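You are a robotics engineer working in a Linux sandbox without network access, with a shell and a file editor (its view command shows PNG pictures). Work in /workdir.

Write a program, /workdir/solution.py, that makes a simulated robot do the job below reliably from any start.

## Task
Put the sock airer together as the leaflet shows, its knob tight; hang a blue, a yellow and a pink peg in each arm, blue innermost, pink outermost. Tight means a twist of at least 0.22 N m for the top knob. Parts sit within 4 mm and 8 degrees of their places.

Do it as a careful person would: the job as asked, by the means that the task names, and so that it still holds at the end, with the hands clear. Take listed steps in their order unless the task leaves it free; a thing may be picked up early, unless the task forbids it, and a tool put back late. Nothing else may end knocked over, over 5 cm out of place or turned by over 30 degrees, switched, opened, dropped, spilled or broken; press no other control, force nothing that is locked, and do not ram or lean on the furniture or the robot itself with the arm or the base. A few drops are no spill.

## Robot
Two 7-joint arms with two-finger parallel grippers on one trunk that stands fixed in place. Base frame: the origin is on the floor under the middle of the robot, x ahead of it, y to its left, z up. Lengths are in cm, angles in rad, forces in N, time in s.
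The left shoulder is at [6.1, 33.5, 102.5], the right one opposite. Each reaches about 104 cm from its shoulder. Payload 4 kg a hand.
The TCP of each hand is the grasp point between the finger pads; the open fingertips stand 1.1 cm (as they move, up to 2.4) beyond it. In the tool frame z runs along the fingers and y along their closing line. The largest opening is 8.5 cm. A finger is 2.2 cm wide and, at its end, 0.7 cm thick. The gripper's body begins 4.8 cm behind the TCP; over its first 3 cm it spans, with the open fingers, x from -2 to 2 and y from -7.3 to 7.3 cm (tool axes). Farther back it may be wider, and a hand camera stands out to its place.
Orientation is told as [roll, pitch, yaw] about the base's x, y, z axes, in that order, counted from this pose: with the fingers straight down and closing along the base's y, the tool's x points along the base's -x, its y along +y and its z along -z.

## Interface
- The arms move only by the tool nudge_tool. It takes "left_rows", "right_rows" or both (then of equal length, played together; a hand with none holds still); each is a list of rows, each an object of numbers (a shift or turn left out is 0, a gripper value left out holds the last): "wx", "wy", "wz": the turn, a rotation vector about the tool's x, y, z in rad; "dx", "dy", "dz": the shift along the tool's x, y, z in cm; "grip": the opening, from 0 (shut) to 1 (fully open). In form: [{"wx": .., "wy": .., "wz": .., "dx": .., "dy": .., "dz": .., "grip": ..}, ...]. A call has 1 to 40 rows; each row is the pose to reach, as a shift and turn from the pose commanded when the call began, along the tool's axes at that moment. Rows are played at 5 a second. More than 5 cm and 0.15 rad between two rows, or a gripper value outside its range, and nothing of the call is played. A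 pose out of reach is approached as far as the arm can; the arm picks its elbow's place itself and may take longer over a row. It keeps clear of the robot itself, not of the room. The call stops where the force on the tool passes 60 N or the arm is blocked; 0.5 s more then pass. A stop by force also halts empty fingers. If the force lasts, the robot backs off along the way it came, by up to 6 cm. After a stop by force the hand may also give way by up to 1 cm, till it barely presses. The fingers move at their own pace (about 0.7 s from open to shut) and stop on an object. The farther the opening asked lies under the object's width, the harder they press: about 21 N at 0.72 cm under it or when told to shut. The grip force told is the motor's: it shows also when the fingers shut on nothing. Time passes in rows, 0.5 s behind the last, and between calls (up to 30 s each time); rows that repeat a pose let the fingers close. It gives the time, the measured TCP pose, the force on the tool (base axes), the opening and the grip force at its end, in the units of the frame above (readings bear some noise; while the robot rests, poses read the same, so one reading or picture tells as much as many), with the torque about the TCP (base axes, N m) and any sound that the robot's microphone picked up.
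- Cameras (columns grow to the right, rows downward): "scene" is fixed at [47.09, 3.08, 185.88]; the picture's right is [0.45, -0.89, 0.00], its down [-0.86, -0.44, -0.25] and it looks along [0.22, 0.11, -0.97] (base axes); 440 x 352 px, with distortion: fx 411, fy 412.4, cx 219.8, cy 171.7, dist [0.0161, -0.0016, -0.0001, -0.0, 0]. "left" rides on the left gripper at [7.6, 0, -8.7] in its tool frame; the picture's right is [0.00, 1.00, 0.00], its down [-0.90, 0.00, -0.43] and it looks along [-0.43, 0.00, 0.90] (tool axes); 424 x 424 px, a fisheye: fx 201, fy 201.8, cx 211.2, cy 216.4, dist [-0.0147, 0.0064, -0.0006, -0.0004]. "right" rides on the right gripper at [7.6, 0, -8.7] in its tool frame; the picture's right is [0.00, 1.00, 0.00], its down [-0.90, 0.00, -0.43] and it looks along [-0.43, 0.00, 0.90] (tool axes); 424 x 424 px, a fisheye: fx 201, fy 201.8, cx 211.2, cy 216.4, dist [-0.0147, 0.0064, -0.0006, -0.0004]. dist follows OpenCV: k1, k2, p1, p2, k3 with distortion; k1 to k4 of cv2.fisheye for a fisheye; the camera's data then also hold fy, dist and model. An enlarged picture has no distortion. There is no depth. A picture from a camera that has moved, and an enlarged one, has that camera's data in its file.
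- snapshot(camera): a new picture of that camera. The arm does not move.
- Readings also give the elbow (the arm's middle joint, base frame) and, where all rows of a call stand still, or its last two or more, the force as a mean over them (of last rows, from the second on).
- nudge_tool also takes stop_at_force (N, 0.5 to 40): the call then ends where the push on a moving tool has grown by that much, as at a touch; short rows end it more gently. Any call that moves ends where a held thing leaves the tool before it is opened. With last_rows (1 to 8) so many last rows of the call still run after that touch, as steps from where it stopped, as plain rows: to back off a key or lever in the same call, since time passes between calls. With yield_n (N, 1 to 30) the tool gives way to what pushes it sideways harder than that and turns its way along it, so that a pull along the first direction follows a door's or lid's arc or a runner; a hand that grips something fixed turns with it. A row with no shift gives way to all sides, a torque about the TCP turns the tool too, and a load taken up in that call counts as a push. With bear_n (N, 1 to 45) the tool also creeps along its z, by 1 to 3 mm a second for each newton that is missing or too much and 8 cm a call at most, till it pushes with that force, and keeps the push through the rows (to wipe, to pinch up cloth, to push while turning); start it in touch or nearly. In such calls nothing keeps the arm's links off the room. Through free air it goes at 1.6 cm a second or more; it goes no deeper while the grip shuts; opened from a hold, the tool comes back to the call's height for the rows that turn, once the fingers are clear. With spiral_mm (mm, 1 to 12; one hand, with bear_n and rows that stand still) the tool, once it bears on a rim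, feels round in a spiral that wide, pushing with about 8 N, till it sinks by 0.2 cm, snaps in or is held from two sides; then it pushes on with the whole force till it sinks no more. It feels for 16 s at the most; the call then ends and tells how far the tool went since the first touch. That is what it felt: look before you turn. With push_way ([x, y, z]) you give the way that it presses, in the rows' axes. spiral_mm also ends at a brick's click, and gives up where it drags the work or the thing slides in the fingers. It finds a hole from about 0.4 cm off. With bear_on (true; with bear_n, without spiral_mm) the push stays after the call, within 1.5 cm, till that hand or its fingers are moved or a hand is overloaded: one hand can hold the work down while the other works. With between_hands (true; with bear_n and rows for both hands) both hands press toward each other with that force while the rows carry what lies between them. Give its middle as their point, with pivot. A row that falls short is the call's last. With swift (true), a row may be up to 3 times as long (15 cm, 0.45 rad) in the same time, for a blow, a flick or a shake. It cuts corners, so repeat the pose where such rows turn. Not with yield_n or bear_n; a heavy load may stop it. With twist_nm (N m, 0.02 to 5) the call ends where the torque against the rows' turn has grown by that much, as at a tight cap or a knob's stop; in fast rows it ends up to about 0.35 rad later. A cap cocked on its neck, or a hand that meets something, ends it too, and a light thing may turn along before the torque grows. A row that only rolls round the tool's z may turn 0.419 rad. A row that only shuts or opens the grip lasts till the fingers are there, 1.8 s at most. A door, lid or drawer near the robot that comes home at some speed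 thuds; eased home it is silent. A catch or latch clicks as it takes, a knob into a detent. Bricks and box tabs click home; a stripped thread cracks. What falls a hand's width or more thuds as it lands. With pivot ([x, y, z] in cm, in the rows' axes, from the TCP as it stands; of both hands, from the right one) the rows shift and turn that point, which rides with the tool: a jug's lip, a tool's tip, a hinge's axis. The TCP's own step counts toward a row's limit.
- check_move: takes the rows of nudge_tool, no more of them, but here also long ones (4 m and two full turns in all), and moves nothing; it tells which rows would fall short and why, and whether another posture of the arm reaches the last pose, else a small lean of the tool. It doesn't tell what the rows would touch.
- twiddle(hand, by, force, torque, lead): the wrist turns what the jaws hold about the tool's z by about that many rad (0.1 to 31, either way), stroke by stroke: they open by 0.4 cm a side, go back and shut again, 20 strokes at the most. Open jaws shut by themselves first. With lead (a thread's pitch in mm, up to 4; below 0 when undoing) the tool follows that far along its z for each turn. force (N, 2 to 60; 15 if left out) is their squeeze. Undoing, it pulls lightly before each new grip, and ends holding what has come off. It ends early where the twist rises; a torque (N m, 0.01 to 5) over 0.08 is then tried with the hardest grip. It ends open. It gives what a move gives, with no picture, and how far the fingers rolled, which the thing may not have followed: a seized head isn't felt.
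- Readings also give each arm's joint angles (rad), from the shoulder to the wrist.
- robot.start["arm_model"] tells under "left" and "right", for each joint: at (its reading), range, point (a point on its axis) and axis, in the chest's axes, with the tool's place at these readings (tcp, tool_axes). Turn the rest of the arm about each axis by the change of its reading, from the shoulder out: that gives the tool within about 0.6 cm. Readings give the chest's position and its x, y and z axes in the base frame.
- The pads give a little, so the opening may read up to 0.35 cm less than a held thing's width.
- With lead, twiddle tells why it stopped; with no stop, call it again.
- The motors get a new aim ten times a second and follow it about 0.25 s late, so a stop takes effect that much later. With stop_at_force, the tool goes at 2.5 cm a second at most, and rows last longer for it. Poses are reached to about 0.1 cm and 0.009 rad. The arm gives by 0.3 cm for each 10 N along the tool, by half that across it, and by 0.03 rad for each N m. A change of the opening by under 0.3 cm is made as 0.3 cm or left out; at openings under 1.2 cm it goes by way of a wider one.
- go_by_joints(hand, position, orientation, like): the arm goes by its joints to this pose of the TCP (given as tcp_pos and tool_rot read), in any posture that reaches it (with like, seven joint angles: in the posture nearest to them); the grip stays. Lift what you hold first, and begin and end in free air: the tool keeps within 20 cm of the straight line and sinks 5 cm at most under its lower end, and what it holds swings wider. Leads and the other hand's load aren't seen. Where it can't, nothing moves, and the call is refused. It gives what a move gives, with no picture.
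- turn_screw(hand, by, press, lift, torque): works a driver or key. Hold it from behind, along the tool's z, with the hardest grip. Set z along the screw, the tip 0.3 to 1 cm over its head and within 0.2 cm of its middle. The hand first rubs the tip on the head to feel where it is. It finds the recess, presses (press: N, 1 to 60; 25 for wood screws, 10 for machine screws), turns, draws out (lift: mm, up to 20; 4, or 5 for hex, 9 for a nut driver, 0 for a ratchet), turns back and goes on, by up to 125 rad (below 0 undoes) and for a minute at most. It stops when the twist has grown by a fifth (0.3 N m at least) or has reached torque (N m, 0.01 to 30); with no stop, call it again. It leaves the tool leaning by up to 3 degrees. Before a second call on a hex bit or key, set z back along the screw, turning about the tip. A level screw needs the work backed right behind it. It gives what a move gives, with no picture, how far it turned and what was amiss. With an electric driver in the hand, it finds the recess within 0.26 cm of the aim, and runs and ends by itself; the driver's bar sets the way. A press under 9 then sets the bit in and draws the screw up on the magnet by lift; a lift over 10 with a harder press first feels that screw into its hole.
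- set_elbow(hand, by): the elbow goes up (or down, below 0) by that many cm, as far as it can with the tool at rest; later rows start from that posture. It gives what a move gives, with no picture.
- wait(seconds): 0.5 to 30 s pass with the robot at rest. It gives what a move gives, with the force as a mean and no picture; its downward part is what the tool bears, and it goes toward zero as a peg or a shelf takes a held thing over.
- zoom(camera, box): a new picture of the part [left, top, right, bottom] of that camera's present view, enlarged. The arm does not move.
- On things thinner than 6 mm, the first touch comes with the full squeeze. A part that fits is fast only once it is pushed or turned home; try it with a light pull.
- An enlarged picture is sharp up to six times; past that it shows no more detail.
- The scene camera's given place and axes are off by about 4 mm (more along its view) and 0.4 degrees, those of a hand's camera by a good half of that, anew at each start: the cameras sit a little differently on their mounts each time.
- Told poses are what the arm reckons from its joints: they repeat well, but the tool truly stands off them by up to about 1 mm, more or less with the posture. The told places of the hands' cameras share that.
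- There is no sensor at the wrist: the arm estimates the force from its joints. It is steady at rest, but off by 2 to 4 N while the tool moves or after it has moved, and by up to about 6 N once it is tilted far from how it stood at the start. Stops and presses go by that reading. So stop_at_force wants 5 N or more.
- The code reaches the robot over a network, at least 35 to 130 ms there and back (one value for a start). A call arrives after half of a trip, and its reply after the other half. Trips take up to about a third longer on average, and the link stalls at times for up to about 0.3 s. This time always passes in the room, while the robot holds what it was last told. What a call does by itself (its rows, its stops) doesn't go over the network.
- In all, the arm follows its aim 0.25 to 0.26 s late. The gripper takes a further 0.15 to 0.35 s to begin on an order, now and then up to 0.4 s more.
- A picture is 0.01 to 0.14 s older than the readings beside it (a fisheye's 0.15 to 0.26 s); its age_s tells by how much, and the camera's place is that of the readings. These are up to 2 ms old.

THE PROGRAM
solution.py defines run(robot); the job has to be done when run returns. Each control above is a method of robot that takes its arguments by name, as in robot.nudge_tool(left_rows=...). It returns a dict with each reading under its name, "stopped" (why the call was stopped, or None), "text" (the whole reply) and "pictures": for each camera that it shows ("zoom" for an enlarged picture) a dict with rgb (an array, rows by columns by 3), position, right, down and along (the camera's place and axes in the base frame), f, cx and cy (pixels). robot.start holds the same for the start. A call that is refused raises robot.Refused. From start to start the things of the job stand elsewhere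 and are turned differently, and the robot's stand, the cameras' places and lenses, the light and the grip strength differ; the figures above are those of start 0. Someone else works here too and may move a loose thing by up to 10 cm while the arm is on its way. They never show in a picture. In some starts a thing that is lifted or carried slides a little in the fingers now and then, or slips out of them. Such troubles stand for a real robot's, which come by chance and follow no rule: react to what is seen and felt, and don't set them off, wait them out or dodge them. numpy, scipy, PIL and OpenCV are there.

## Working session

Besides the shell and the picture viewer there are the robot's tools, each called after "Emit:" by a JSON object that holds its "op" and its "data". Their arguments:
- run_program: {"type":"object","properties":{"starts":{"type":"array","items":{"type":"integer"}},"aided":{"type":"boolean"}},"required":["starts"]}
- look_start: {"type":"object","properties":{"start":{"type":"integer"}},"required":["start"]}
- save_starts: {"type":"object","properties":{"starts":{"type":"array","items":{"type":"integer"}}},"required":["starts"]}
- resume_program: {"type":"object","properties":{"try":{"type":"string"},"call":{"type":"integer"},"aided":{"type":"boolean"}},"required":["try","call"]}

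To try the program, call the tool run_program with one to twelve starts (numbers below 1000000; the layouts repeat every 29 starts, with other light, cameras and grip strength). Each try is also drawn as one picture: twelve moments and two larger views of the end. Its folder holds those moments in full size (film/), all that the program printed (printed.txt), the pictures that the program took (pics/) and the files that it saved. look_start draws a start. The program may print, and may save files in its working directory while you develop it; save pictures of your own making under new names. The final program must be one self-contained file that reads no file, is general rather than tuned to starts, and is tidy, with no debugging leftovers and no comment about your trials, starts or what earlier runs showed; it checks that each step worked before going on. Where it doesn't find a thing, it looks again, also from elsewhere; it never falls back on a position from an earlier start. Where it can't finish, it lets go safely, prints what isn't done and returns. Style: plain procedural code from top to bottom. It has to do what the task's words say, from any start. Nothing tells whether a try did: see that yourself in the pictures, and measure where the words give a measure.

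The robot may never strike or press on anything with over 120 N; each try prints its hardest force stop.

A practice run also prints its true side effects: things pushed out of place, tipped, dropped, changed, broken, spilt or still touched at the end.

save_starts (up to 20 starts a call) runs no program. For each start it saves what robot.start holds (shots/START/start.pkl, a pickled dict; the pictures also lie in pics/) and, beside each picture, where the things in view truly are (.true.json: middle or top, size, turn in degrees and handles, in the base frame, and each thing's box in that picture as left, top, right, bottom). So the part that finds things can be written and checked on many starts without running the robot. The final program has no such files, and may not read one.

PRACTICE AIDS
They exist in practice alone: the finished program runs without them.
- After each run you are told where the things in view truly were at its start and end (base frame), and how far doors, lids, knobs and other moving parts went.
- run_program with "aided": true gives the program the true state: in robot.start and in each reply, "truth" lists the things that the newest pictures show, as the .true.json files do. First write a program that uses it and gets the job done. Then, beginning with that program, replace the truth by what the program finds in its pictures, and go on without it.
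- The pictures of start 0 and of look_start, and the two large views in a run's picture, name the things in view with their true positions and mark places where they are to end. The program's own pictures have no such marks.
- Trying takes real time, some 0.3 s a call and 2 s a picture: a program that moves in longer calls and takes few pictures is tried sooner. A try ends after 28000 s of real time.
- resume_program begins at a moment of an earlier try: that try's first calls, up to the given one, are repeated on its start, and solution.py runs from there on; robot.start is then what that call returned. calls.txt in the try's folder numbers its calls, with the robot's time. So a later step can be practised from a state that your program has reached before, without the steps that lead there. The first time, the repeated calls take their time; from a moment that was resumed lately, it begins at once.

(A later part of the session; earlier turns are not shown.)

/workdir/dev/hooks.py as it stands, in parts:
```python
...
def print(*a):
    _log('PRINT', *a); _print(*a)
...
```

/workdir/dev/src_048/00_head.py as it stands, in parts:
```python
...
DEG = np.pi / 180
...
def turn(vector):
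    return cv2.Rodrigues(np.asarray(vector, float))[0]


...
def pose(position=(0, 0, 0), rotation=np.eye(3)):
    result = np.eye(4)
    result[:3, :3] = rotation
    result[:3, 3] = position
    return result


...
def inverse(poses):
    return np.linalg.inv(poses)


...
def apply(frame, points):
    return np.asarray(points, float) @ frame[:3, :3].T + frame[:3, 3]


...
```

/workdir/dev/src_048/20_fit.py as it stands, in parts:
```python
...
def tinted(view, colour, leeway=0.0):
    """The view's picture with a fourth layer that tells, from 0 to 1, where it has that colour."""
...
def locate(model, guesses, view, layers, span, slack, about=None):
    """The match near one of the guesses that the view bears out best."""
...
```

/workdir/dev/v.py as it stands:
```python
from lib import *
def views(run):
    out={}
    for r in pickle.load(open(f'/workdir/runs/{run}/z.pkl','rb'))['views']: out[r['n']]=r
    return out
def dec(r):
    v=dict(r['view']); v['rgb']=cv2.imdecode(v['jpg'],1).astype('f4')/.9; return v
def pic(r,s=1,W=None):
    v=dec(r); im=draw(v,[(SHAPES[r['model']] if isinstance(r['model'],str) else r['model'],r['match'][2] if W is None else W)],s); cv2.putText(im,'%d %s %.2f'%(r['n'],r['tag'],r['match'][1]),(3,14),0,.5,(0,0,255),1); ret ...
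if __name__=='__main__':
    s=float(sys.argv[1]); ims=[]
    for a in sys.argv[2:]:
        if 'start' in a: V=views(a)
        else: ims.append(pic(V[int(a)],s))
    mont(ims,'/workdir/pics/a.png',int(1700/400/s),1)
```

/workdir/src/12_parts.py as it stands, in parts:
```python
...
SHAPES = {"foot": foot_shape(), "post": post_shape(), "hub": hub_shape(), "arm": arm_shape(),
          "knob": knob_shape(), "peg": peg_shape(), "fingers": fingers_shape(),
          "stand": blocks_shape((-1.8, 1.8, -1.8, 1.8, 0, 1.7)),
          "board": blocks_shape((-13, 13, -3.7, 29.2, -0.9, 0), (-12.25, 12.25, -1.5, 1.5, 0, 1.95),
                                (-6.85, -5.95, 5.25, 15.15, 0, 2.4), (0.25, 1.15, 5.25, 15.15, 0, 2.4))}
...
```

```bash
cd /workdir; cat > dev/q5.py <<'EOF'
import glob,re,sys,numpy as np
R=[]
for pre in sys.argv[1:]:
  for d in sorted(glob.glob('/workdir/runs/%s*'%pre)):
    if '048_start311' in d: continue
    for st in re.split(r'(?=^ *\d+ +\d+ STEP)',open(d+'/log.txt').read(),flags=re.M)[1:]:
        L=st.split('\n')
        if ' arm ' not in L[0]: continue
        idx=[i for i,l in enumerate(L) if ' way ' in l and ' g0 ' in l and 'HANDOVER' not in l]
        if not idx: continue
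        at,z,y=[np.array(x.split(),float) for x in re.findall(r'\[(.*?)\]',L[idx[0]])]
        rb=re.search(r'rolled by (\S+)',L[idx[0]-1]); ops=[float(l.split()[-1]) for l in L[idx[0]-3:] if ' op ' in l]
        if abs(y[1])<.9: continue
        err=next((re.search(r't(\S+) ERR.* t(\S+)',l) for l in L[idx[0]:] if ' load ' in l),None)
        R.append((bool(rb),round(np.degrees(np.arcsin(y[2]*np.sign(y[1]))),1),float(rb.group(1)) if rb else None,round(np.mean(ops),3),len(idx)-1,d[-12:-9]+d[-4:],L[0].split()[0],float(err.group(2)) if err else None,'HANDOVER' in st))
print('blind');  print(*['%s op%s m%d %s@%s e%s'%(r[1],r[3],r[4],r[5],r[6],r[7]) for r in sorted(R,key=lambda r:abs(r[1])) if not r[0]],sep='\n')
print('seen'); print(*['%s(%s) op%.2f m%d%s'%(r[1],r[2],r[3],r[4],'H'*r[8]) for r in sorted(R,key=lambda r:abs(r[1])) if r[0] and (abs(r[1])>1.6 or abs(r[2])>1.6 or r[4])],sep='; '); print(sum(r[0] for r in R))
EOF
python dev/q5.py 037 048 049; cd dev; OMP_NUM_THREADS=1 python v.py 1 049_start315 42 43 45 47 48 76 78 79
```

```text
blind
0.0 op2.2 m0 037t123@387 e-0.0
-0.0 op2.2 m0 037t126@302 e1.0
0.0 op2.2 m0 037t133@455 e-0.0
-0.0 op2.21 m0 037t134@115 e-1.0
-0.0 op2.21 m0 037t134@215 e-0.0
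0.0 op2.19 m0 037t136@224 e1.0
-0.0 op2.347 m0 037t139@309 e-1.0
-0.0 op2.21 m0 037t140@261 eNone
-0.0 op2.21 m0 037t140@304 eNone
-0.0 op2.355 m0 037t140@347 e-1.0
0.0 op2.21 m0 037t141@219 e-0.0
-0.0 op2.2 m0 037t210@159 e-1.0
-0.0 op2.21 m0 048t301@249 eNone
0.0 op2.19 m0 048t302@232 eNone
-0.0 op2.2 m0 048t305@124 eNone
-0.0 op2.2 m0 048t305@157 eNone
-0.0 op2.2 m0 048t305@186 eNone
-0.0 op2.338 m0 049t313@230 eNone
0.0 op2.2 m0 049t316@208 eNone
0.0 op2.2 m0 049t317@173 eNone
-0.0 op2.21 m0 049t319@202 eNone
0.0 opnan m0 049t319@283 eNone
0.0 opnan m0 049t319@319 eNone
0.0 opnan m0 049t319@356 eNone
0.0 opnan m0 049t319@393 eNone
-0.0 op2.2 m0 049t321@242 eNone
-0.6 op2.298 m1 037t139@209 e11.0
0.6 op2.2 m0 048t304@265 eNone
0.6 op2.19 m0 049t314@217 eNone
-0.6 op2.347 m0 049t318@416 eNone
4.0 op2.24 m0 048t310@263 eNone
5.2 op2.135 m7 049t315@171 eNone
8.6 op2.21 m0 049t315@346 eNone
8.6 opnan m0 049t315@394 eNone
-9.2 op2.2 m8 037t123@159 e-7.0
seen
0.0(-0.5) op2.19 m1; -0.6(-0.0) op2.21 m1; 0.6(-0.9) op2.19 m1; -1.1(1.8) op2.23 m1; 1.1(-1.4) op2.20 m2; 1.7(-1.2) op2.21 m0; 1.7(-2.1) op2.20 m0; 1.7(-1.3) op2.21 m0; -1.7(1.0) op2.21 m0; 1.7(-1.8) op2.20 m0H; 1.7(-1.4) op2.21 m0; 1.7(-1.2) op2.21 m0; 1.7(-1.3) op2.21 m0H; 1.7(-1.7) op2.20 m0; 1.7(-1.6) op2.20 m0; 1.7(-0.2) op2.21 m0; 1.7(-1.6) op2.19 m0; 1.7(-1.8) op2.20 m0; 2.3(-2.3) op2.22 m0; 2.3(-2.3) op2.20 m0; 2.3(-1.8) op2.21 m0; 5.2(-4.7) op2.21 m2H; 5.2(-4.9) op2.24 m0
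121
numpy/_core/fromnumeric.py:3860: RuntimeWarning: Mean of empty slice.
  return _methods._mean(a, axis=axis, dtype=dtype,
numpy/_core/_methods.py:144: RuntimeWarning: invalid value encountered in scalar divide
  ret = ret.dtype.type(ret / rcount)
```

View /workdir/pics/a.png

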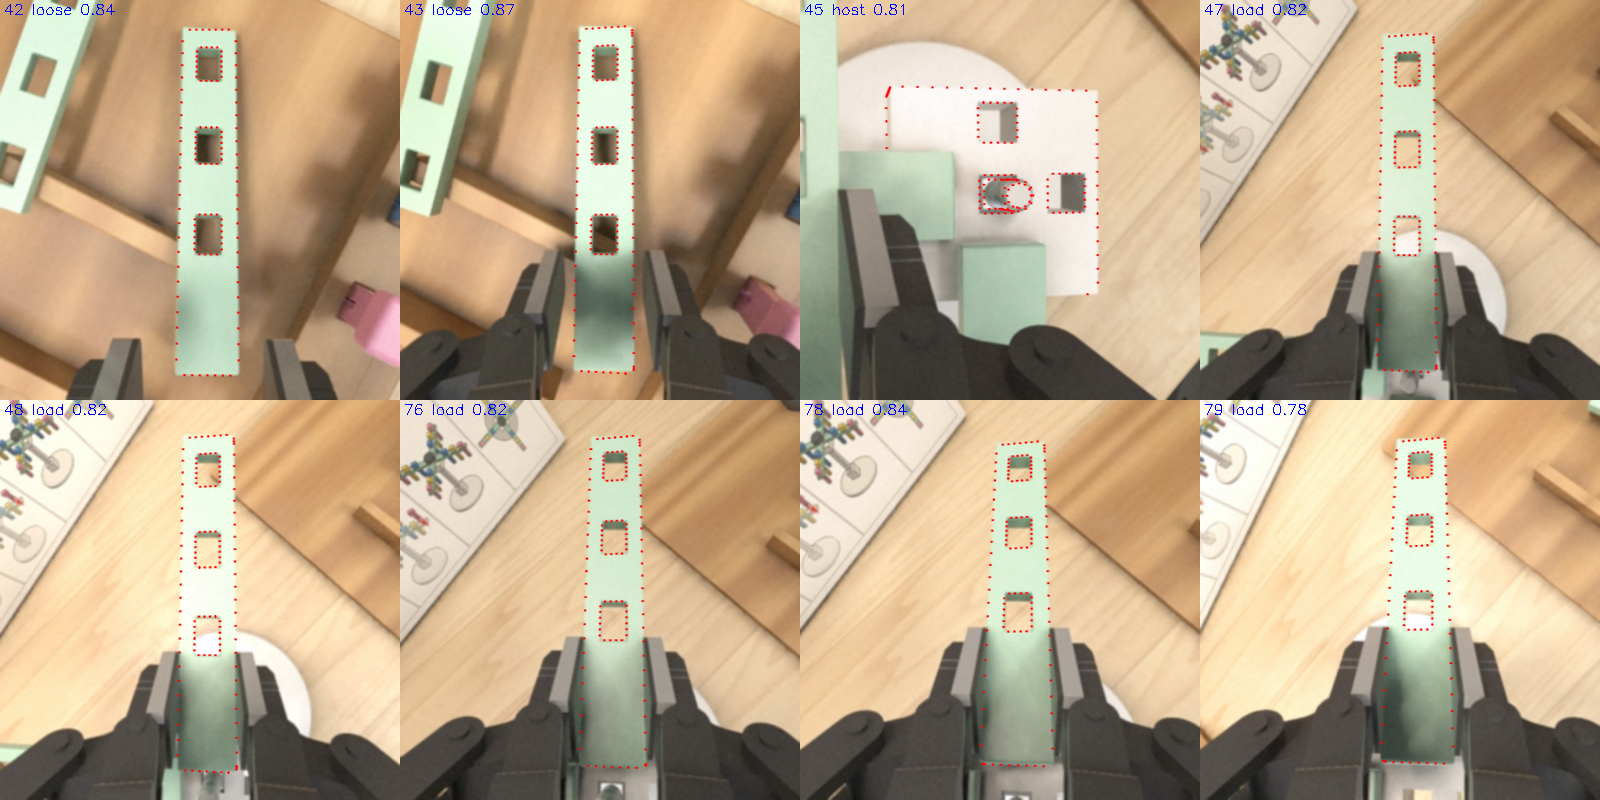

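```bash
cd /workdir/dev; cat > s8.py <<'EOF'
from v import *
for run,ns in (('049_start315',(44,46,47,50,55,63,75,87)),('037_start123',(38,40,43,46,49)),('048_start310',None),('048_start305',None),('049_start316',None)):
    V=views(run); o=[]
    for n in ns or [n for n,r in V.items() if r['kind']=='arm' and r['tag']=='load']:
        r=V[n]; v=dec(r); L=tinted(v,'any'); W=r['match'][2]
        rl=lambda W:(lambda c:np.arctan(c[2]/c[1])/DEG)((inverse(r['tool'])@W)[1,:3])
        if abs(rl(W))>20: continue
        m=locate(SHAPES['arm'],[W@pose(rotation=turn(X*a)) for a in (0,-.1,.1,-.2,.2)],v,L,.2,(.1,.05,.1,.2,.01,.003),W)
        o.append('%d%s %.1f>%.1f(%+.2f)'%(n,'b'*int(apply(inverse(W),v['pose'][:3,3])[0]>-8.6),rl(W),rl(m.pose),m.share-r['match'][1]))
    print(run,*o,sep='; ')
EOF
OMP_NUM_THREADS=1 python s8.py; cat build.py
```

```text
049_start315; 44b 5.2>0.5(+0.02); 46b 5.2>-1.2(+0.02); 47b 5.2>1.2(+0.01); 50b 5.2>0.1(+0.02); 55b 5.2>-1.2(+0.01); 63b 5.2>-1.6(+0.03); 75b 5.2>-1.7(+0.02); 87b 8.4>4.1(+0.11)
037_start123; 38b -9.2>-3.6(+0.11); 40b -9.2>-6.2(+0.06); 43b -9.2>-6.2(+0.02); 46b -9.2>-8.0(+0.02); 49b -9.2>-7.6(+0.01)
048_start310; 29 0.4>-0.3(+0.03); 32 0.4>0.4(-0.01); 33 0.4>-1.2(+0.01); 34 0.4>-0.1(+0.00); 39 -0.1>-4.7(+0.01); 42 1.2>0.8(+0.01); 43 1.2>0.4(+0.02); 45 1.2>0.4(-0.00); 47 -1.1>0.2(+0.02); 49 -1.0>0.5(+0.01); 51 -1.7>1.9(-0.00); 52 -1.7>-4.9(+0.02); 57 -0.1>-0.0(+0.02); 60 -0.1>0.0(+0.00); 61 -0.1>-0.2(+0.02); 62 -0.1>-0.8(+0.03); 67b 3.9>0.4(+0.01); 69b 3.9>6.8(+0.02); 70b 3.9>3.4(+0.01); 71b 3.9>5.0(+0.00)
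048_start305; 27b -0.0>-1.0(+0.02); 29b -0.0>-8.0(-0.01); 30b -0.0>8.7(+0.01); 31b -0.0>8.8(+0.01); 32b -0.0>0.4(-0.01); 37b -0.1>-4.9(+0.01); 39b -0.1>-6.1(+0.02); 40b -0.1>-0.4(+0.01); 41b -0.1>-5.9(+0.03); 46b -0.2>-0.5(+0.01); 48b -0.1>-0.9(+0.02); 49b -0.1>-0.8(+0.01); 50b -0.1>-0.2(-0.00); 51b -0.1>-2.9(-0.00); 58b -0.4>-1.1(+0.01); 59b -0.3>-0.6(-0.00); 60b -0.5>-0.1(-0.01); 61b -0.5>-0.6(+0.00); 62 -0.0>0.5(-0.00); 63 -0.1>0.6(+0.00); 64 -0.2>0.5(+0.01); 67 -0.1>0.1(+0.01); 68 -0.1>1.2(+0.06); 69 -0.1>-1.5(+0.04)
049_start316; 28 -1.7>-1.1(+0.02); 31 -0.8>-0.5(+0.01); 32 -0.8>-1.1(+0.01); 33 -0.8>0.2(+0.01); 38 -0.1>-0.5(+0.02); 41 0.1>-0.1(+0.01); 42 0.1>-0.6(+0.01); 43 0.1>-0.5(+0.01); 48 -0.0>0.6(-0.01); 51 -0.2>0.1(+0.00); 52 -0.2>-1.3(+0.02); 53 -0.2>2.4(+0.00); 58b 0.0>-0.6(+0.01); 60b 0.0>-0.3(+0.01); 61b 0.0>-1.2(+0.01); 62b 0.0>-0.3(+0.03); 63b 0.0>-1.3(+0.05)
"""build.py final | dev [maxsteps] [run step]"""
import os,sys,glob,pickle,zlib,base64
src=''.join(open(f).read() for f in sorted(glob.glob('/workdir/src/[0-9]*.py')))
if sys.argv[1]=='dev':
    res=''
    if len(sys.argv)>3:
        c,s=pickle.load(open(f'/workdir/runs/{sys.argv[3]}/z.pkl','rb'))['states'][int(sys.argv[4])]; print('call',c); res=base64.b64encode(zlib.compress(s)).decode()
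    src+=open('/workdir/dev/hooks.py').read()+f'_MAXSTEPS={sys.argv[2] if len(sys.argv)>2 else 60}\n_RESUME={res!r}\n_DROP={os.environ.get("DROP","")!r}\n'
compile(src,'s','exec'); open('/workdir/solution.py','w').write(src)
```

```bash
cd /workdir; ls; wc -l src/*; cat dev/build.py
```

```text
dev
pics
runs
shots
solution.py
src
start0
   164 src/00_head.py
    47 src/10_models.py
   114 src/12_parts.py
   174 src/20_fit.py
   290 src/30_robot.py
   385 src/40_survey.py
   320 src/50_plan.py
   238 src/60_move.py
   513 src/70_act.py
  2245 total
"""build.py final | dev [maxsteps] [run step]"""
import os,sys,glob,pickle,zlib,base64
src=''.join(open(f).read() for f in sorted(glob.glob('/workdir/src/[0-9]*.py')))
if sys.argv[1]=='dev':
    res=''
    if len(sys.argv)>3:
        c,s=pickle.load(open(f'/workdir/runs/{sys.argv[3]}/z.pkl','rb'))['states'][int(sys.argv[4])]; print('call',c); res=base64.b64encode(zlib.compress(s)).decode()
    src+=open('/workdir/dev/hooks.py').read()+f'_MAXSTEPS={sys.argv[2] if len(sys.argv)>2 else 60}\n_RESUME={res!r}\n_DROP={os.environ.get("DROP","")!r}\n'
compile(src,'s','exec'); open('/workdir/solution.py','w').write(src)
```

```bash
cd /workdir; cat src/70_act.py
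```

```text
# ---------------------------------------------------------------- taking and passing parts

def holder_of(part):
    return next(hand for hand, load in state["load"].items() if load and load["part"] is part)


def squared(kind, hold, way, width):
    """How a part lies in the tool's frame once the pads have pressed it flat and to the middle."""
    closing = hold[1, :3]
    face = np.sign(closing) * (np.abs(closing) == np.abs(closing).max())
    if (kind == "knob" and width > 3) or (kind == "arm" and width > 2):
        face = unit(closing * ((1, 1, 0) if kind == "knob" else (0, 1, 1)))
    hold = turned_about(pose((fingertip(width) - 0.7) * Z), turn_onto(hold[:3, :3] @ face, Y), hold)
    return shifted(hold, -apply(hold @ way, (fingertip(width) - 0.7) * Z)[1] * Y)


def inspect(hand, part):
    measure_load(hand, part)
    if part["kind"] == "arm":
        measure_tenon(hand, part)


def let_go(hand, room=FINGER_ROOM, distance=4.0):
    state["load"][hand] = None
    grip(hand, reading(hand, "opening") + room)
    state["aim"][hand] = tool(hand)
    withdraw(hand, distance)


def close_on(hand, part, grasp, measure):
    """From just before a grasp, goes in, makes sure that the part is still there, and shuts the fingers."""
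    table = state["grasps"][part["kind"]]
    way, width = table["poses"][grasp], table["widths"][grasp]
    state["tried"].append(part["pose"] @ way)
    try:
        settle(hand, part["pose"] @ way @ pose(-3.5 * Z))
        press(hand, state["aim"][hand] @ pose(3.5 * Z), 8)
        measure(hand, part)
        distance, angle = apart(part["pose"] @ way, tool(hand))
        if distance > 0.6 or angle > 0.25:
            raise Setback(f"the {hand} hand did not get round the {part['name']}")
        grip(hand, 0)
        if abs(reading(hand, "opening") - width + 0.1) > 0.45:
            grip(hand, max(width, reading(hand, "opening")) + FINGER_ROOM)
            raise Setback(f"the {hand} hand did not get hold of the {part['name']}")
    except Setback:
        withdraw(hand, 6)
        raise
    state["tried"].pop()
    hold = squared(part["kind"], inverse(tool(hand)) @ part["pose"], way, width)
    state["load"][hand] = {"part": part, "width": width, "hold": hold}
    part.update(status="held", pose=tool(hand) @ hold)


def take(part, where):
    """Takes hold of a loose part by a grasp from which it can be brought to that pose, and tells by which hand."""
    kind, table = part["kind"], state["grasps"][part["kind"]]
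    for _ in range(3):
        planned, way = part["pose"], best_way(part, where, table, picking_costs(part))
        if not np.isfinite(way["cost"]):
            overlook(min(HANDS, key=lambda one: length(planned[:3, 3] - SHOULDER[one])), planned[:3, 3])
            raise Setback(f"no hand can take the {part['name']}")
        hand, grasp = way["hand"], way["grasp"]
        park(OTHER[hand])
        state["tried"].append(planned @ table["poses"][grasp])
        travel(hand, drawn_in(hand, state["tried"][-1] @ HOVER))
        grip(hand, table["openings"][grasp])
        measure_loose(hand, part)
        state["tried"].pop()
        distance, angle = apart(planned, part["pose"])
        if distance < 0.4 and angle < 0.1:
            break
    close_on(hand, part, grasp, measure_loose)
    return hand


def pick_up(part, where):
    hand = take(part, where)
    stood = part["pose"][2, 3]
    if part["kind"] in HOLDERS and part["pose"][2, 2] > 0.9:
        while part["pose"][2, 3] < stood + 1.5:
            slide(hand, drawn_in(hand, shifted(state["aim"][hand], 2.8 * Z)), 0.4)
    else:
        withdraw(hand, 2.2, 0.4)
    inspect(hand, part)


def present_grasp(part):
    """The grasp by which a part is held, as a table of one."""
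    load = state["load"][holder_of(part)]
    return grasp_table(part["kind"], [(inverse(load["hold"]), load["width"], load["width"] + FINGER_ROOM, 0.0)])


def hand_over(part, way):
    giver = holder_of(part)
    taker, table = OTHER[giver], state["grasps"][part["kind"]]
    state["tried"].append(way["meeting"] @ table["poses"][way["taken"]])
    travel(giver, way["meeting"] @ inverse(state["load"][giver]["hold"]))
    measure_load(giver, part)
    grip(taker, table["openings"][way["taken"]])
    travel(taker, part["pose"] @ table["poses"][way["taken"]] @ HOVER)
    measure_load(taker, part)
    state["tried"].pop()
    close_on(taker, part, way["taken"], measure_load)
    let_go(giver, distance=7.0)
    park(giver)
    inspect(taker, part)


def put_down(part):
    """Lowers a held part onto a free spot of a board, as flat as may be, and lets it go."""
    hand, solids = holder_of(part), obstacles(part)
    body, middle = body_of(hand), state["load"][hand]["hold"] @ pose(SHAPES[part["kind"]]["middle"])
    turns = [facing(0 * Z, heading * DEG, lean * DEG) @ spin(roll * DEG)
             for heading in range(0, 360, 30) for lean in (0, 25, 50) for roll in range(0, 360 if lean else 1, 90)]
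    turns = np.array([shifted(one, Z * (BOARD - corners(placed(one, body))[..., 2].min())) for one in turns])
    poses = np.concatenate([shifted(turns, apply(board["pose"], (x, y, 0)) * (1, 1, 0))
                            for board in state["things"][:2] for x in range(-9, 10, 3) for y in range(9, 25, 3)])
    costs = strain(hand, poses) + (poses @ middle)[:, 2, 3] + poses[:, 2, 2]
    likely = np.argsort(costs)[:1500]
    upright = solids[corners(solids)[..., 2].max(1) > BOARD + 0.1]
    room = gaps(placed(poses[likely], body), upright, 4.0).reshape(len(likely), -1).min(1)
    best = poses[likely[np.argmin(costs[likely] + 0.6 * (4 - room) ** 2)]]
    park(OTHER[hand])
    travel(hand, shifted(best, 3 * Z))
    press(hand, shifted(best, -1.2 * Z), 6, 0.2)
    lose(part)
    let_go(hand, 3.0)


# ---------------------------------------------------------------- fitting parts

TOUCH = 7
# For each part: the push that takes it home, the hardest push that the airer stands there, the height above
# home under which it stays in by itself, and the point of it that ends where it first met its host.
PUSH = {"post": 14, "hub": 24, "arm": 12, "blue peg": 17, "yellow peg": 17, "pink peg": 14}
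HARDEST = {"post": 30, "hub": 38, "arm": 24, "blue peg": 38, "yellow peg": 38, "pink peg": 20}
SECURE = {"post": 1.2, "hub": 1.3, "arm": 0.9, "knob": 1.08, "peg": 3.5}
MOUTH = {"post": 3 * Z, "hub": 0.5 * Z, "arm": TENON * X - 0.4 * Z, "knob": 1.4 * Z, "peg": -1.4 * Z}
# Where the fingertips may press on each kind of part, and how far apart.
CROWNS = {"post": (17.9 * Z, 0.0), "hub": (1.1 * Z, 3.0), "arm": (TENON * X + 0.4 * Z, 0.0), "peg": (0 * Z, 0.0)}
HOME = 0.28
SAG = {"blue peg": 0.1, "yellow peg": 0.17, "pink peg": 0.24}  # of the airer, under a hand that barely presses
TIGHT = 0.3


def place_foot(seat, foot):
    """Slides the foot, which is too heavy for a stretched arm to lift, to where both hands reach the airer well."""
    site = building_site(foot)
    site = min((site @ spin(k * np.pi / 2) for k in range(4)), key=lambda one: apart(one, foot["pose"])[1])
    distance, angle = apart(site, foot["pose"])
    if distance > 1 or angle > 0.1:
        hand = take(foot, site)
        start, goal = state["aim"][hand], site @ inverse(state["load"][hand]["hold"])
        eased = [shifted(one, 0.6 * Z) for one in [start] * 3 + steps(start, goal, 1.0)]
        follow(hand, eased + steps(eased[-1], goal, 0.25) + [goal])
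        foot.update(pose=pose([*foot["pose"][:2, 3], TABLE], levelled("foot", foot["pose"])[:3, :3]), status="loose")
        let_go(hand)
        measure_loose(hand, foot)
    foot["status"] = "fitted"
    seat.update(part=foot, done=True)


def vantage(hand, part, seat, over):
    """Of some tool poses near this one, that from which the camera sees most round the seat's mouth."""
    model, pieces = host_shape(seat)
    mouth = apply(seat_pose(seat), MOUTH[part["kind"]])
    others, solids = solids_of(present_but(part, *pieces), "core"), obstacles()

    def merit(offset):
        where = shifted(over, offset)
        eye = where @ state["mount"][hand]
        glance = turn_onto(Z, unit(apply(inverse(eye), mouth)))
        screens = placed(where, np.r_[finger_screens(reading(hand, "opening")), body_of(hand)[14:]])
        view = blank_view(eye @ pose(rotation=turn(glance)), np.r_[others, grown(screens, 0.15)])
        points, *_, lengths = visible_edges(model, pieces[0]["pose"], view)
        shown = np.log(lengths @ np.exp(-(length(apply(pieces[0]["pose"], points) - mouth) / 5) ** 2) + 0.01)
        room = clearance(placed(where, body_of(hand)), solids, 1.0)
        trouble = 0.1 * length(offset) + 0.1 * strain(hand, where) + exposure(where) + failures(where)
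        return shown + 2 * room - trouble - 5 * max(length(glance) - 0.7, 0)

    offsets = [rise * Z + radius * turn(Z * k * np.pi / 6) @ X
               for rise in (0, 2.5) for radius in (0, 2.5, 5, 7.5, 10) for k in range(12 if radius else 1)]
    return shifted(over, max(offsets, key=merit))


def height_held(part, seat):
    """How far a held part is above its place."""
    mouth = MOUTH[part["kind"]]
    return apply(part["pose"], mouth)[2] - apply(seat_pose(seat), mouth)[2] + SAG.get(part["name"], 0)


def askew(part, seat):
    """Whether a part leans too much to be in its seat; a peg's lean is hard to tell once its shank is hidden."""
    return part["pose"][:3, 2] @ seat_pose(seat)[:3, 2] < np.cos((30 if part["kind"] == "peg" else 8) * DEG)


def push(part, seat, force, farthest=np.inf):
    """Pushes a held part down toward its place, and looks whether it has shifted in the fingers."""
    hand, depth = holder_of(part), min(max(height_held(part, seat), 0) + 0.3 + GIVE * force, farthest)
    press(hand, shifted(state["aim"][hand], -depth * Z), force, max(depth / 38, 0.2))
    measure_load(hand, part, may_swing=part["kind"] != "peg" or height_held(part, seat) < -0.5)


def work_in(part, seat):
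    """Pushes a part home that has found its way in; where it sticks, rocks it and keeps each lean that helps."""
    hand, force = holder_of(part), PUSH[part["name"]]
    mouth, began = seat_pose(seat) @ pose(MOUTH[part["kind"]]), tool(hand)[:3, 3]
    push(part, seat, force)
    for count, lean in enumerate(angle * axis for angle in (0.035, 0.07) for axis in (Y, X, -X, -Y)):
        before = height_held(part, seat)
        if not HOME < before < ENTRY[part["kind"]] - 0.3 or askew(part, seat):
            return
        drift = (tool(hand)[:3, 3] - began) * (1, 1, 0)
        aim = shifted(state["aim"][hand], -unit(drift) * max(length(drift) - 0.8, 0))
        follow(hand, [turned_about(mouth, lean, aim)] * 2)
        push(part, seat, force + count / 12 * (HARDEST[part["name"]] - force))
        if height_held(part, seat) > max(before - 0.2, HOME):
            follow(hand, [turned_about(mouth, -lean, state["aim"][hand])] * 2)


def comes_free(part, seat):
    """Lifts a held part a little and tells whether its host stays behind; if not, sets both down again."""
    hand, (model, pieces) = holder_of(part), host_shape(seat)
    slide(hand, shifted(state["aim"][hand], 1.4 * Z), 0.4)
    view = screened(close_up(hand, pieces[0]), *pieces)
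    layers = layers_for(pieces[0], view)
    stayed, lifted = (locate(model, [shifted(pieces[0]["pose"], z * Z)], view, layers, 0.2, BUILT) for z in (0, 1.2))
    free = lifted.share < max(stayed.share + 0.05, SEEN)
    if not free:
        push(part, seat, PUSH[part["name"]])
    return free


def push_in(part, seat, position, misses):
    """Brings a held part over its seat and pushes it in; after misses it aims a little aside."""
    hand, kind = holder_of(part), part["kind"]

    def tool_at(height):
        return shifted(like_poses(kind, seat_pose(seat))[position], height * Z) @ inverse(state["load"][hand]["hold"])

    state["tried"].append(vantage(hand, part, seat, tool_at(ENTRY[kind] + 1.3)))
    travel(hand, state["tried"][-1])
    measure_host(hand, seat)
    state["tried"].pop()
    (inspect if misses else measure_load)(hand, part)
    if apart(tool_at(0), tool(hand))[1] > 0.25:
        return False
    if apart(tool_at(ENTRY[kind] + 1.3), tool(hand))[0] > 3:
        travel(hand, tool_at(ENTRY[kind] + 1.3))
        measure_load(hand, part)
    aside = 0.08 * np.sqrt(misses) * turn(2.4 * misses * Z) @ X
    if kind == "peg" and misses % 2:
        # Between the dark fingers a peg looks slimmer, and so farther off, than it is.
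        aside += 0.2 * np.sqrt(misses) * unit(apply(part["pose"], -6 * Z) - camera_pose(hand)[:3, 3]) * (1, 1, 0)
    settle(hand, shifted(tool_at(ENTRY[kind] + 0.5), aside))
    over = state["aim"][hand]
    # An arm that lands on the rim swings between the pads before the push is felt, so it goes only a short way.
    push(part, seat, TOUCH, 1.25 if kind == "arm" else np.inf)
    if -0.7 < height_held(part, seat) < ENTRY[kind] - (0.12 if kind == "peg" else 0.33) and not askew(part, seat):
        if kind != "knob" and height_held(part, seat) > 0.15:
            work_in(part, seat)
        if (height_held(part, seat) < SECURE[kind] and not askew(part, seat)) or not comes_free(part, seat):
            return True
    slide(hand, shifted(over, 0.9 * Z), 0.4)
    return False


def fit_held(part, seat):
    """Gets a held part into its seat, passing it from hand to hand if need be."""
    misses = 0
    for _ in range(9):
        hand = holder_of(part)
        so_far = np.array([[0 if one == hand else np.inf] for one in HANDS])
        way = best_way(part, seat_pose(seat), present_grasp(part), so_far)
        if way["meeting"] is not None:
            hand_over(part, way)
        elif way["position"] is None:
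            break
        elif push_in(part, seat, way["position"], misses):
            part.update(status="fitted", host=seat["host"]["part"])
            seat["part"] = part
            let_go(hand)
            return hand
        else:
            misses += 1
    put_down(part)
    raise Setback(f"the {part['name']} has to be taken anew")


def feel_height(hand, part, home):
    """Presses on a part with the fingertips, and tells how far above their pose at home it stops them."""
    force = PUSH[part["name"]]
    settle(hand, shifted(home, (SECURE[part["kind"]] + 1) * Z))
    over = state["aim"][hand]
    press(hand, shifted(home, -(0.3 + GIVE * force) * Z), force, 0.25)
    rise = tool(hand)[2, 3] - home[2, 3] + SAG.get(part["name"], 0)
    slide(hand, over, 1.0)
    return rise


def bear_down(hand, touch, force):
    """From that tool pose, keeps up a push for some seconds; it aims within the foot's rim, lest the airer tip."""
    lever = apply(touch, fingertip(0) * Z) - state["seats"][0]["part"]["pose"][:3, 3]
    back = unit(lever - unit(lever * (1, 1, 0)) * min(length(lever[:2]), 7))
    settle(hand, shifted(touch, 0.5 * back))
    start = state["aim"][hand]
    call("nudge_tool", **rows_for(hand, [start] * 30), bear_n=force, push_way=(-back @ start[:3, :3]).tolist())
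    for _ in range(4):
        if (tool(hand) - start)[:3, 3] @ back < 1:
            follow(hand, [shifted(state["aim"][hand], min(0.8 * k, 2.4) * back) for k in range(1, 7)])
    state["aim"][hand] = tool(hand)


def tamp(part, seat):
    """Pushes a part down with the fingertips, and tells by touch how far it still stands above its place."""
    kind = part["kind"]
    crown, opening = CROWNS[kind]
    ways = [(shifted(way, 0.6 * unit(way[:3, 2] * (1, 1, 0))), *rest) for angle in range(0, 180, 30)
            for way, *rest in fan(crown, turn(Z * angle * DEG) @ X, -Z, opening, [0.0], 30, room=0)]
    table = grasp_table(kind, ways)
    base = table["seating"] + failures(seat_pose(seat) @ table["poses"])
    costs = stance_costs(table, seat_pose(seat), obstacles(part), base, 5)
    side, best = np.unravel_index(costs.argmin(), costs.shape)
    hand, way = HANDS[side], table["poses"][best]
    park(OTHER[hand])
    state["tried"].append(seat_pose(seat) @ way)
    travel(hand, drawn_in(hand, shifted(state["tried"][-1], (SECURE[kind] + 2.5) * Z)))
    grip(hand, 6.0)
    measure_host(hand, seat)
    if kind == "peg" and np.isinf(height_in_seat(hand, part, seat)):
        not_found(part)
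    state["tried"].pop()
    grip(hand, opening)
    home = seat_pose(seat) @ way
    rise = feel_height(hand, part, home)
    for force in (30, 34):
        if rise > HOME:
            bear_down(hand, shifted(home, rise * Z), force)
            rise = feel_height(hand, part, home)
    return rise


def check_home(hand, part, seat):
    """Makes sure that a part sits all the way down; hand is that which has just let it go, if any."""
    if hand and height_held(part, seat) < HOME and height_in_seat(hand, part, seat) < 0.45:
        return
    rise = tamp(part, seat)
    if not -0.7 <= rise <= HOME + 0.05 * part["misses"]:
        not_found(part, surely=rise < -0.7)


def on_knob(hand, knob):
    """The upright tool pose that holds the knob's flanks, with the wrist wound back."""
    point = knob["pose"][:3, 3] + Z * (0.4 + fingertip(4.05))
    return facing(point, heading_of(hand, point)) @ spin(-1.8)


def roll(hand, angle, count, **options):
    """Rolls the tool; tells whether the twist rose to that of a tight knob."""
    rows = [{"wz": angle * (k + 1) / count} for k in range(count)]
    stopped = call("nudge_tool", **{f"{hand}_rows": rows}, twist_nm=TIGHT, **options)["stopped"]
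    return "torque" in (stopped or "")


def tighten(knob, seat):
    """Screws the knob down until a slow turn meets the twist wanted."""
    hand = min(HANDS, key=lambda one: strain(one, shifted(on_knob(one, knob), 2 * Z)))
    park(OTHER[hand])
    for _ in range(8):
        grip(hand, 6.0)
        travel(hand, drawn_in(hand, shifted(on_knob(hand, knob), 3.5 * Z)))
        rise = height_in_seat(hand, knob, seat)
        if np.isinf(rise):
            not_found(knob)
        knob["pose"] = seat_pose(seat) @ pose(rise * Z)
        settle(hand, shifted(on_knob(hand, knob), 2 * Z))
        settle(hand, on_knob(hand, knob))
        grip(hand, 0)
        if rise > 0.55:
            roll(hand, 3.6, 24, bear_n=8)
        resisted = "twist" in (call("twiddle", hand=hand, by=31, lead=1.25, torque=TIGHT)["stopped"] or "")
        if resisted:
            grip(hand, 0)
        tight = resisted and roll(hand, 0.6, 30)
        let_go(hand)
        slide(hand, state["aim"][hand] @ spin(-0.6 * SIDE[hand] * reading(hand, "joint angles")[6]))
        if tight and height_in_seat(hand, knob, seat) < HOME:
            return
    raise Setback("the knob is not tight")


def do_step(seats):
    """Fills one of several like seats, and checks it."""
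    name = seats[0]["name"]
    parts = things("held") or [thing for thing in things("loose") if thing["name"] == name]
    hand, seat = None, next((seat for seat in seats if seat["part"]), None)
    if not seat and not parts:
        raise Setback(f"no {name} is to be seen")
    if name == "foot":
        return place_foot(seats[0], parts[0])
    if not seat:
        part = parts[0]
        if part["status"] == "loose":
            part, part["seat"] = next_pair(parts, seats)
            pick_up(part, seat_pose(part["seat"]))
        seat = part["seat"]
        hand = fit_held(part, seat)
    if name == "knob":
        tighten(seat["part"], seat)
    else:
        check_home(hand, seat["part"], seat)
    seat["part"]["pose"], seat["done"] = seat_pose(seat), True


# ---------------------------------------------------------------- the job

LEEWAYS = (0.0, 0.06, -0.05)


def look_around(name, attempt):
    """Takes the hands out of the way and surveys the table; a missing part is also sought from nearby."""
    leeway = LEEWAYS[(attempt - 1) % len(LEEWAYS)]
    for hand in HANDS:
        if state["load"][hand]:
            travel(hand, viewpoint(hand, apply(bench_frame(), (-28 * SIDE[hand], 10, 0))))
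        else:
            park(hand, (85 - 25 * (attempt % 2 == 0)) * DEG)
    survey(look("scene", table_middle(), 70, 14), leeway)
    for hand, x, y in itertools.product(HANDS, (28, 8), (8, 26)):
        if missing(name) and not things("held"):
            overlook(hand, apply(bench_frame(), (-x * SIDE[hand], y, 0)), leeway)


def get_ready():
    """Finds all things and makes the three cameras agree."""
    list_things()
    for hand in HANDS:
        if not swing_over(hand, rest_pose(hand)):
            glide(hand, thinned(sweep(hand, state["aim"][hand], rest_pose(hand))))
    scene = look("scene", table_middle(), 70, 14)
    find_boards(scene)
    balance_by_boards(scene)
    survey(scene)
    if things("missing"):
        survey(scene, min(LEEWAYS))
    state["leaflet"] = find_leaflet(scene)
    boards = sorted(things("loose", kind="board"), key=lambda board: (inverse(bench_frame()) @ board["pose"])[0, 3])
    for hand, board in zip(HANDS, boards):
        for spot, enough in (((0, 14, 0), CLEARLY_SEEN), ((0, 24, 0), CLEARLY_SEEN), ((12, 20, 0), SEEN)):
            if align_by_fingers(hand, apply(board["pose"], spot)) > enough:
                break
        else:
            raise Setback(f"the {hand} camera does not show its fingers")
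        overlook(hand, apply(board["pose"], (0, 12, 0)))
    model = joined([(SHAPES["board"], board["pose"]) for board in boards])
    align(scene, model, np.eye(4), 2.0, (0.6, 0.6, 1.0, 0.01, 0.01, 0.01))
    for post in things("loose", kind="post"):
        if post["standing"]:
            add_thing("stand", "brown", post["pose"], "fixed")
    if not things("missing"):
        state["first view"] = {**scene, "things": [dict(thing) for thing in things("loose")]}


def undone():
    return [seat for seat in state["seats"] if not seat["done"]]


def build():
    """Fills the seats in their order, looking again after each setback."""
    in_a_row, in_all = 0, 0
    while undone() and in_a_row < 12 and in_all < 50:
        name = undone()[0]["name"]
        try:
            for part in things("held"):
                if part["name"] != name or in_a_row % 3 == 0:
                    put_down(part)
            if in_a_row:
                look_around(name, in_a_row)
            do_step([seat for seat in undone() if seat["name"] == name])
            in_a_row = 0
        except Setback as trouble:
            print(f"Trying again: {trouble}.")
            in_a_row, in_all = in_a_row + 1, in_all + 1


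def clear_away():
    """Lays down what is still held, and takes the hands away from the airer."""
    for part in things("held"):
        put_down(part)
    for hand in HANDS:
        park(hand)


def succeeds(stage):
    for _ in range(3):
        try:
            stage()
            return True
        except Setback as trouble:
            print(f"Trying again: {trouble}.")
    return False


def run(robot):
    wake(robot)
    state["grasps"] = {kind: grasp_table(kind, grasp_list(kind)) for kind in SYMMETRY}
    state["seats"] = list_seats()
    if succeeds(get_ready):
        build()
        succeeds(clear_away)
    left_over = [seat["name"] for seat in undone()]
    print("Not done: " + ", ".join(left_over) if left_over else "The sock airer is complete.")
```

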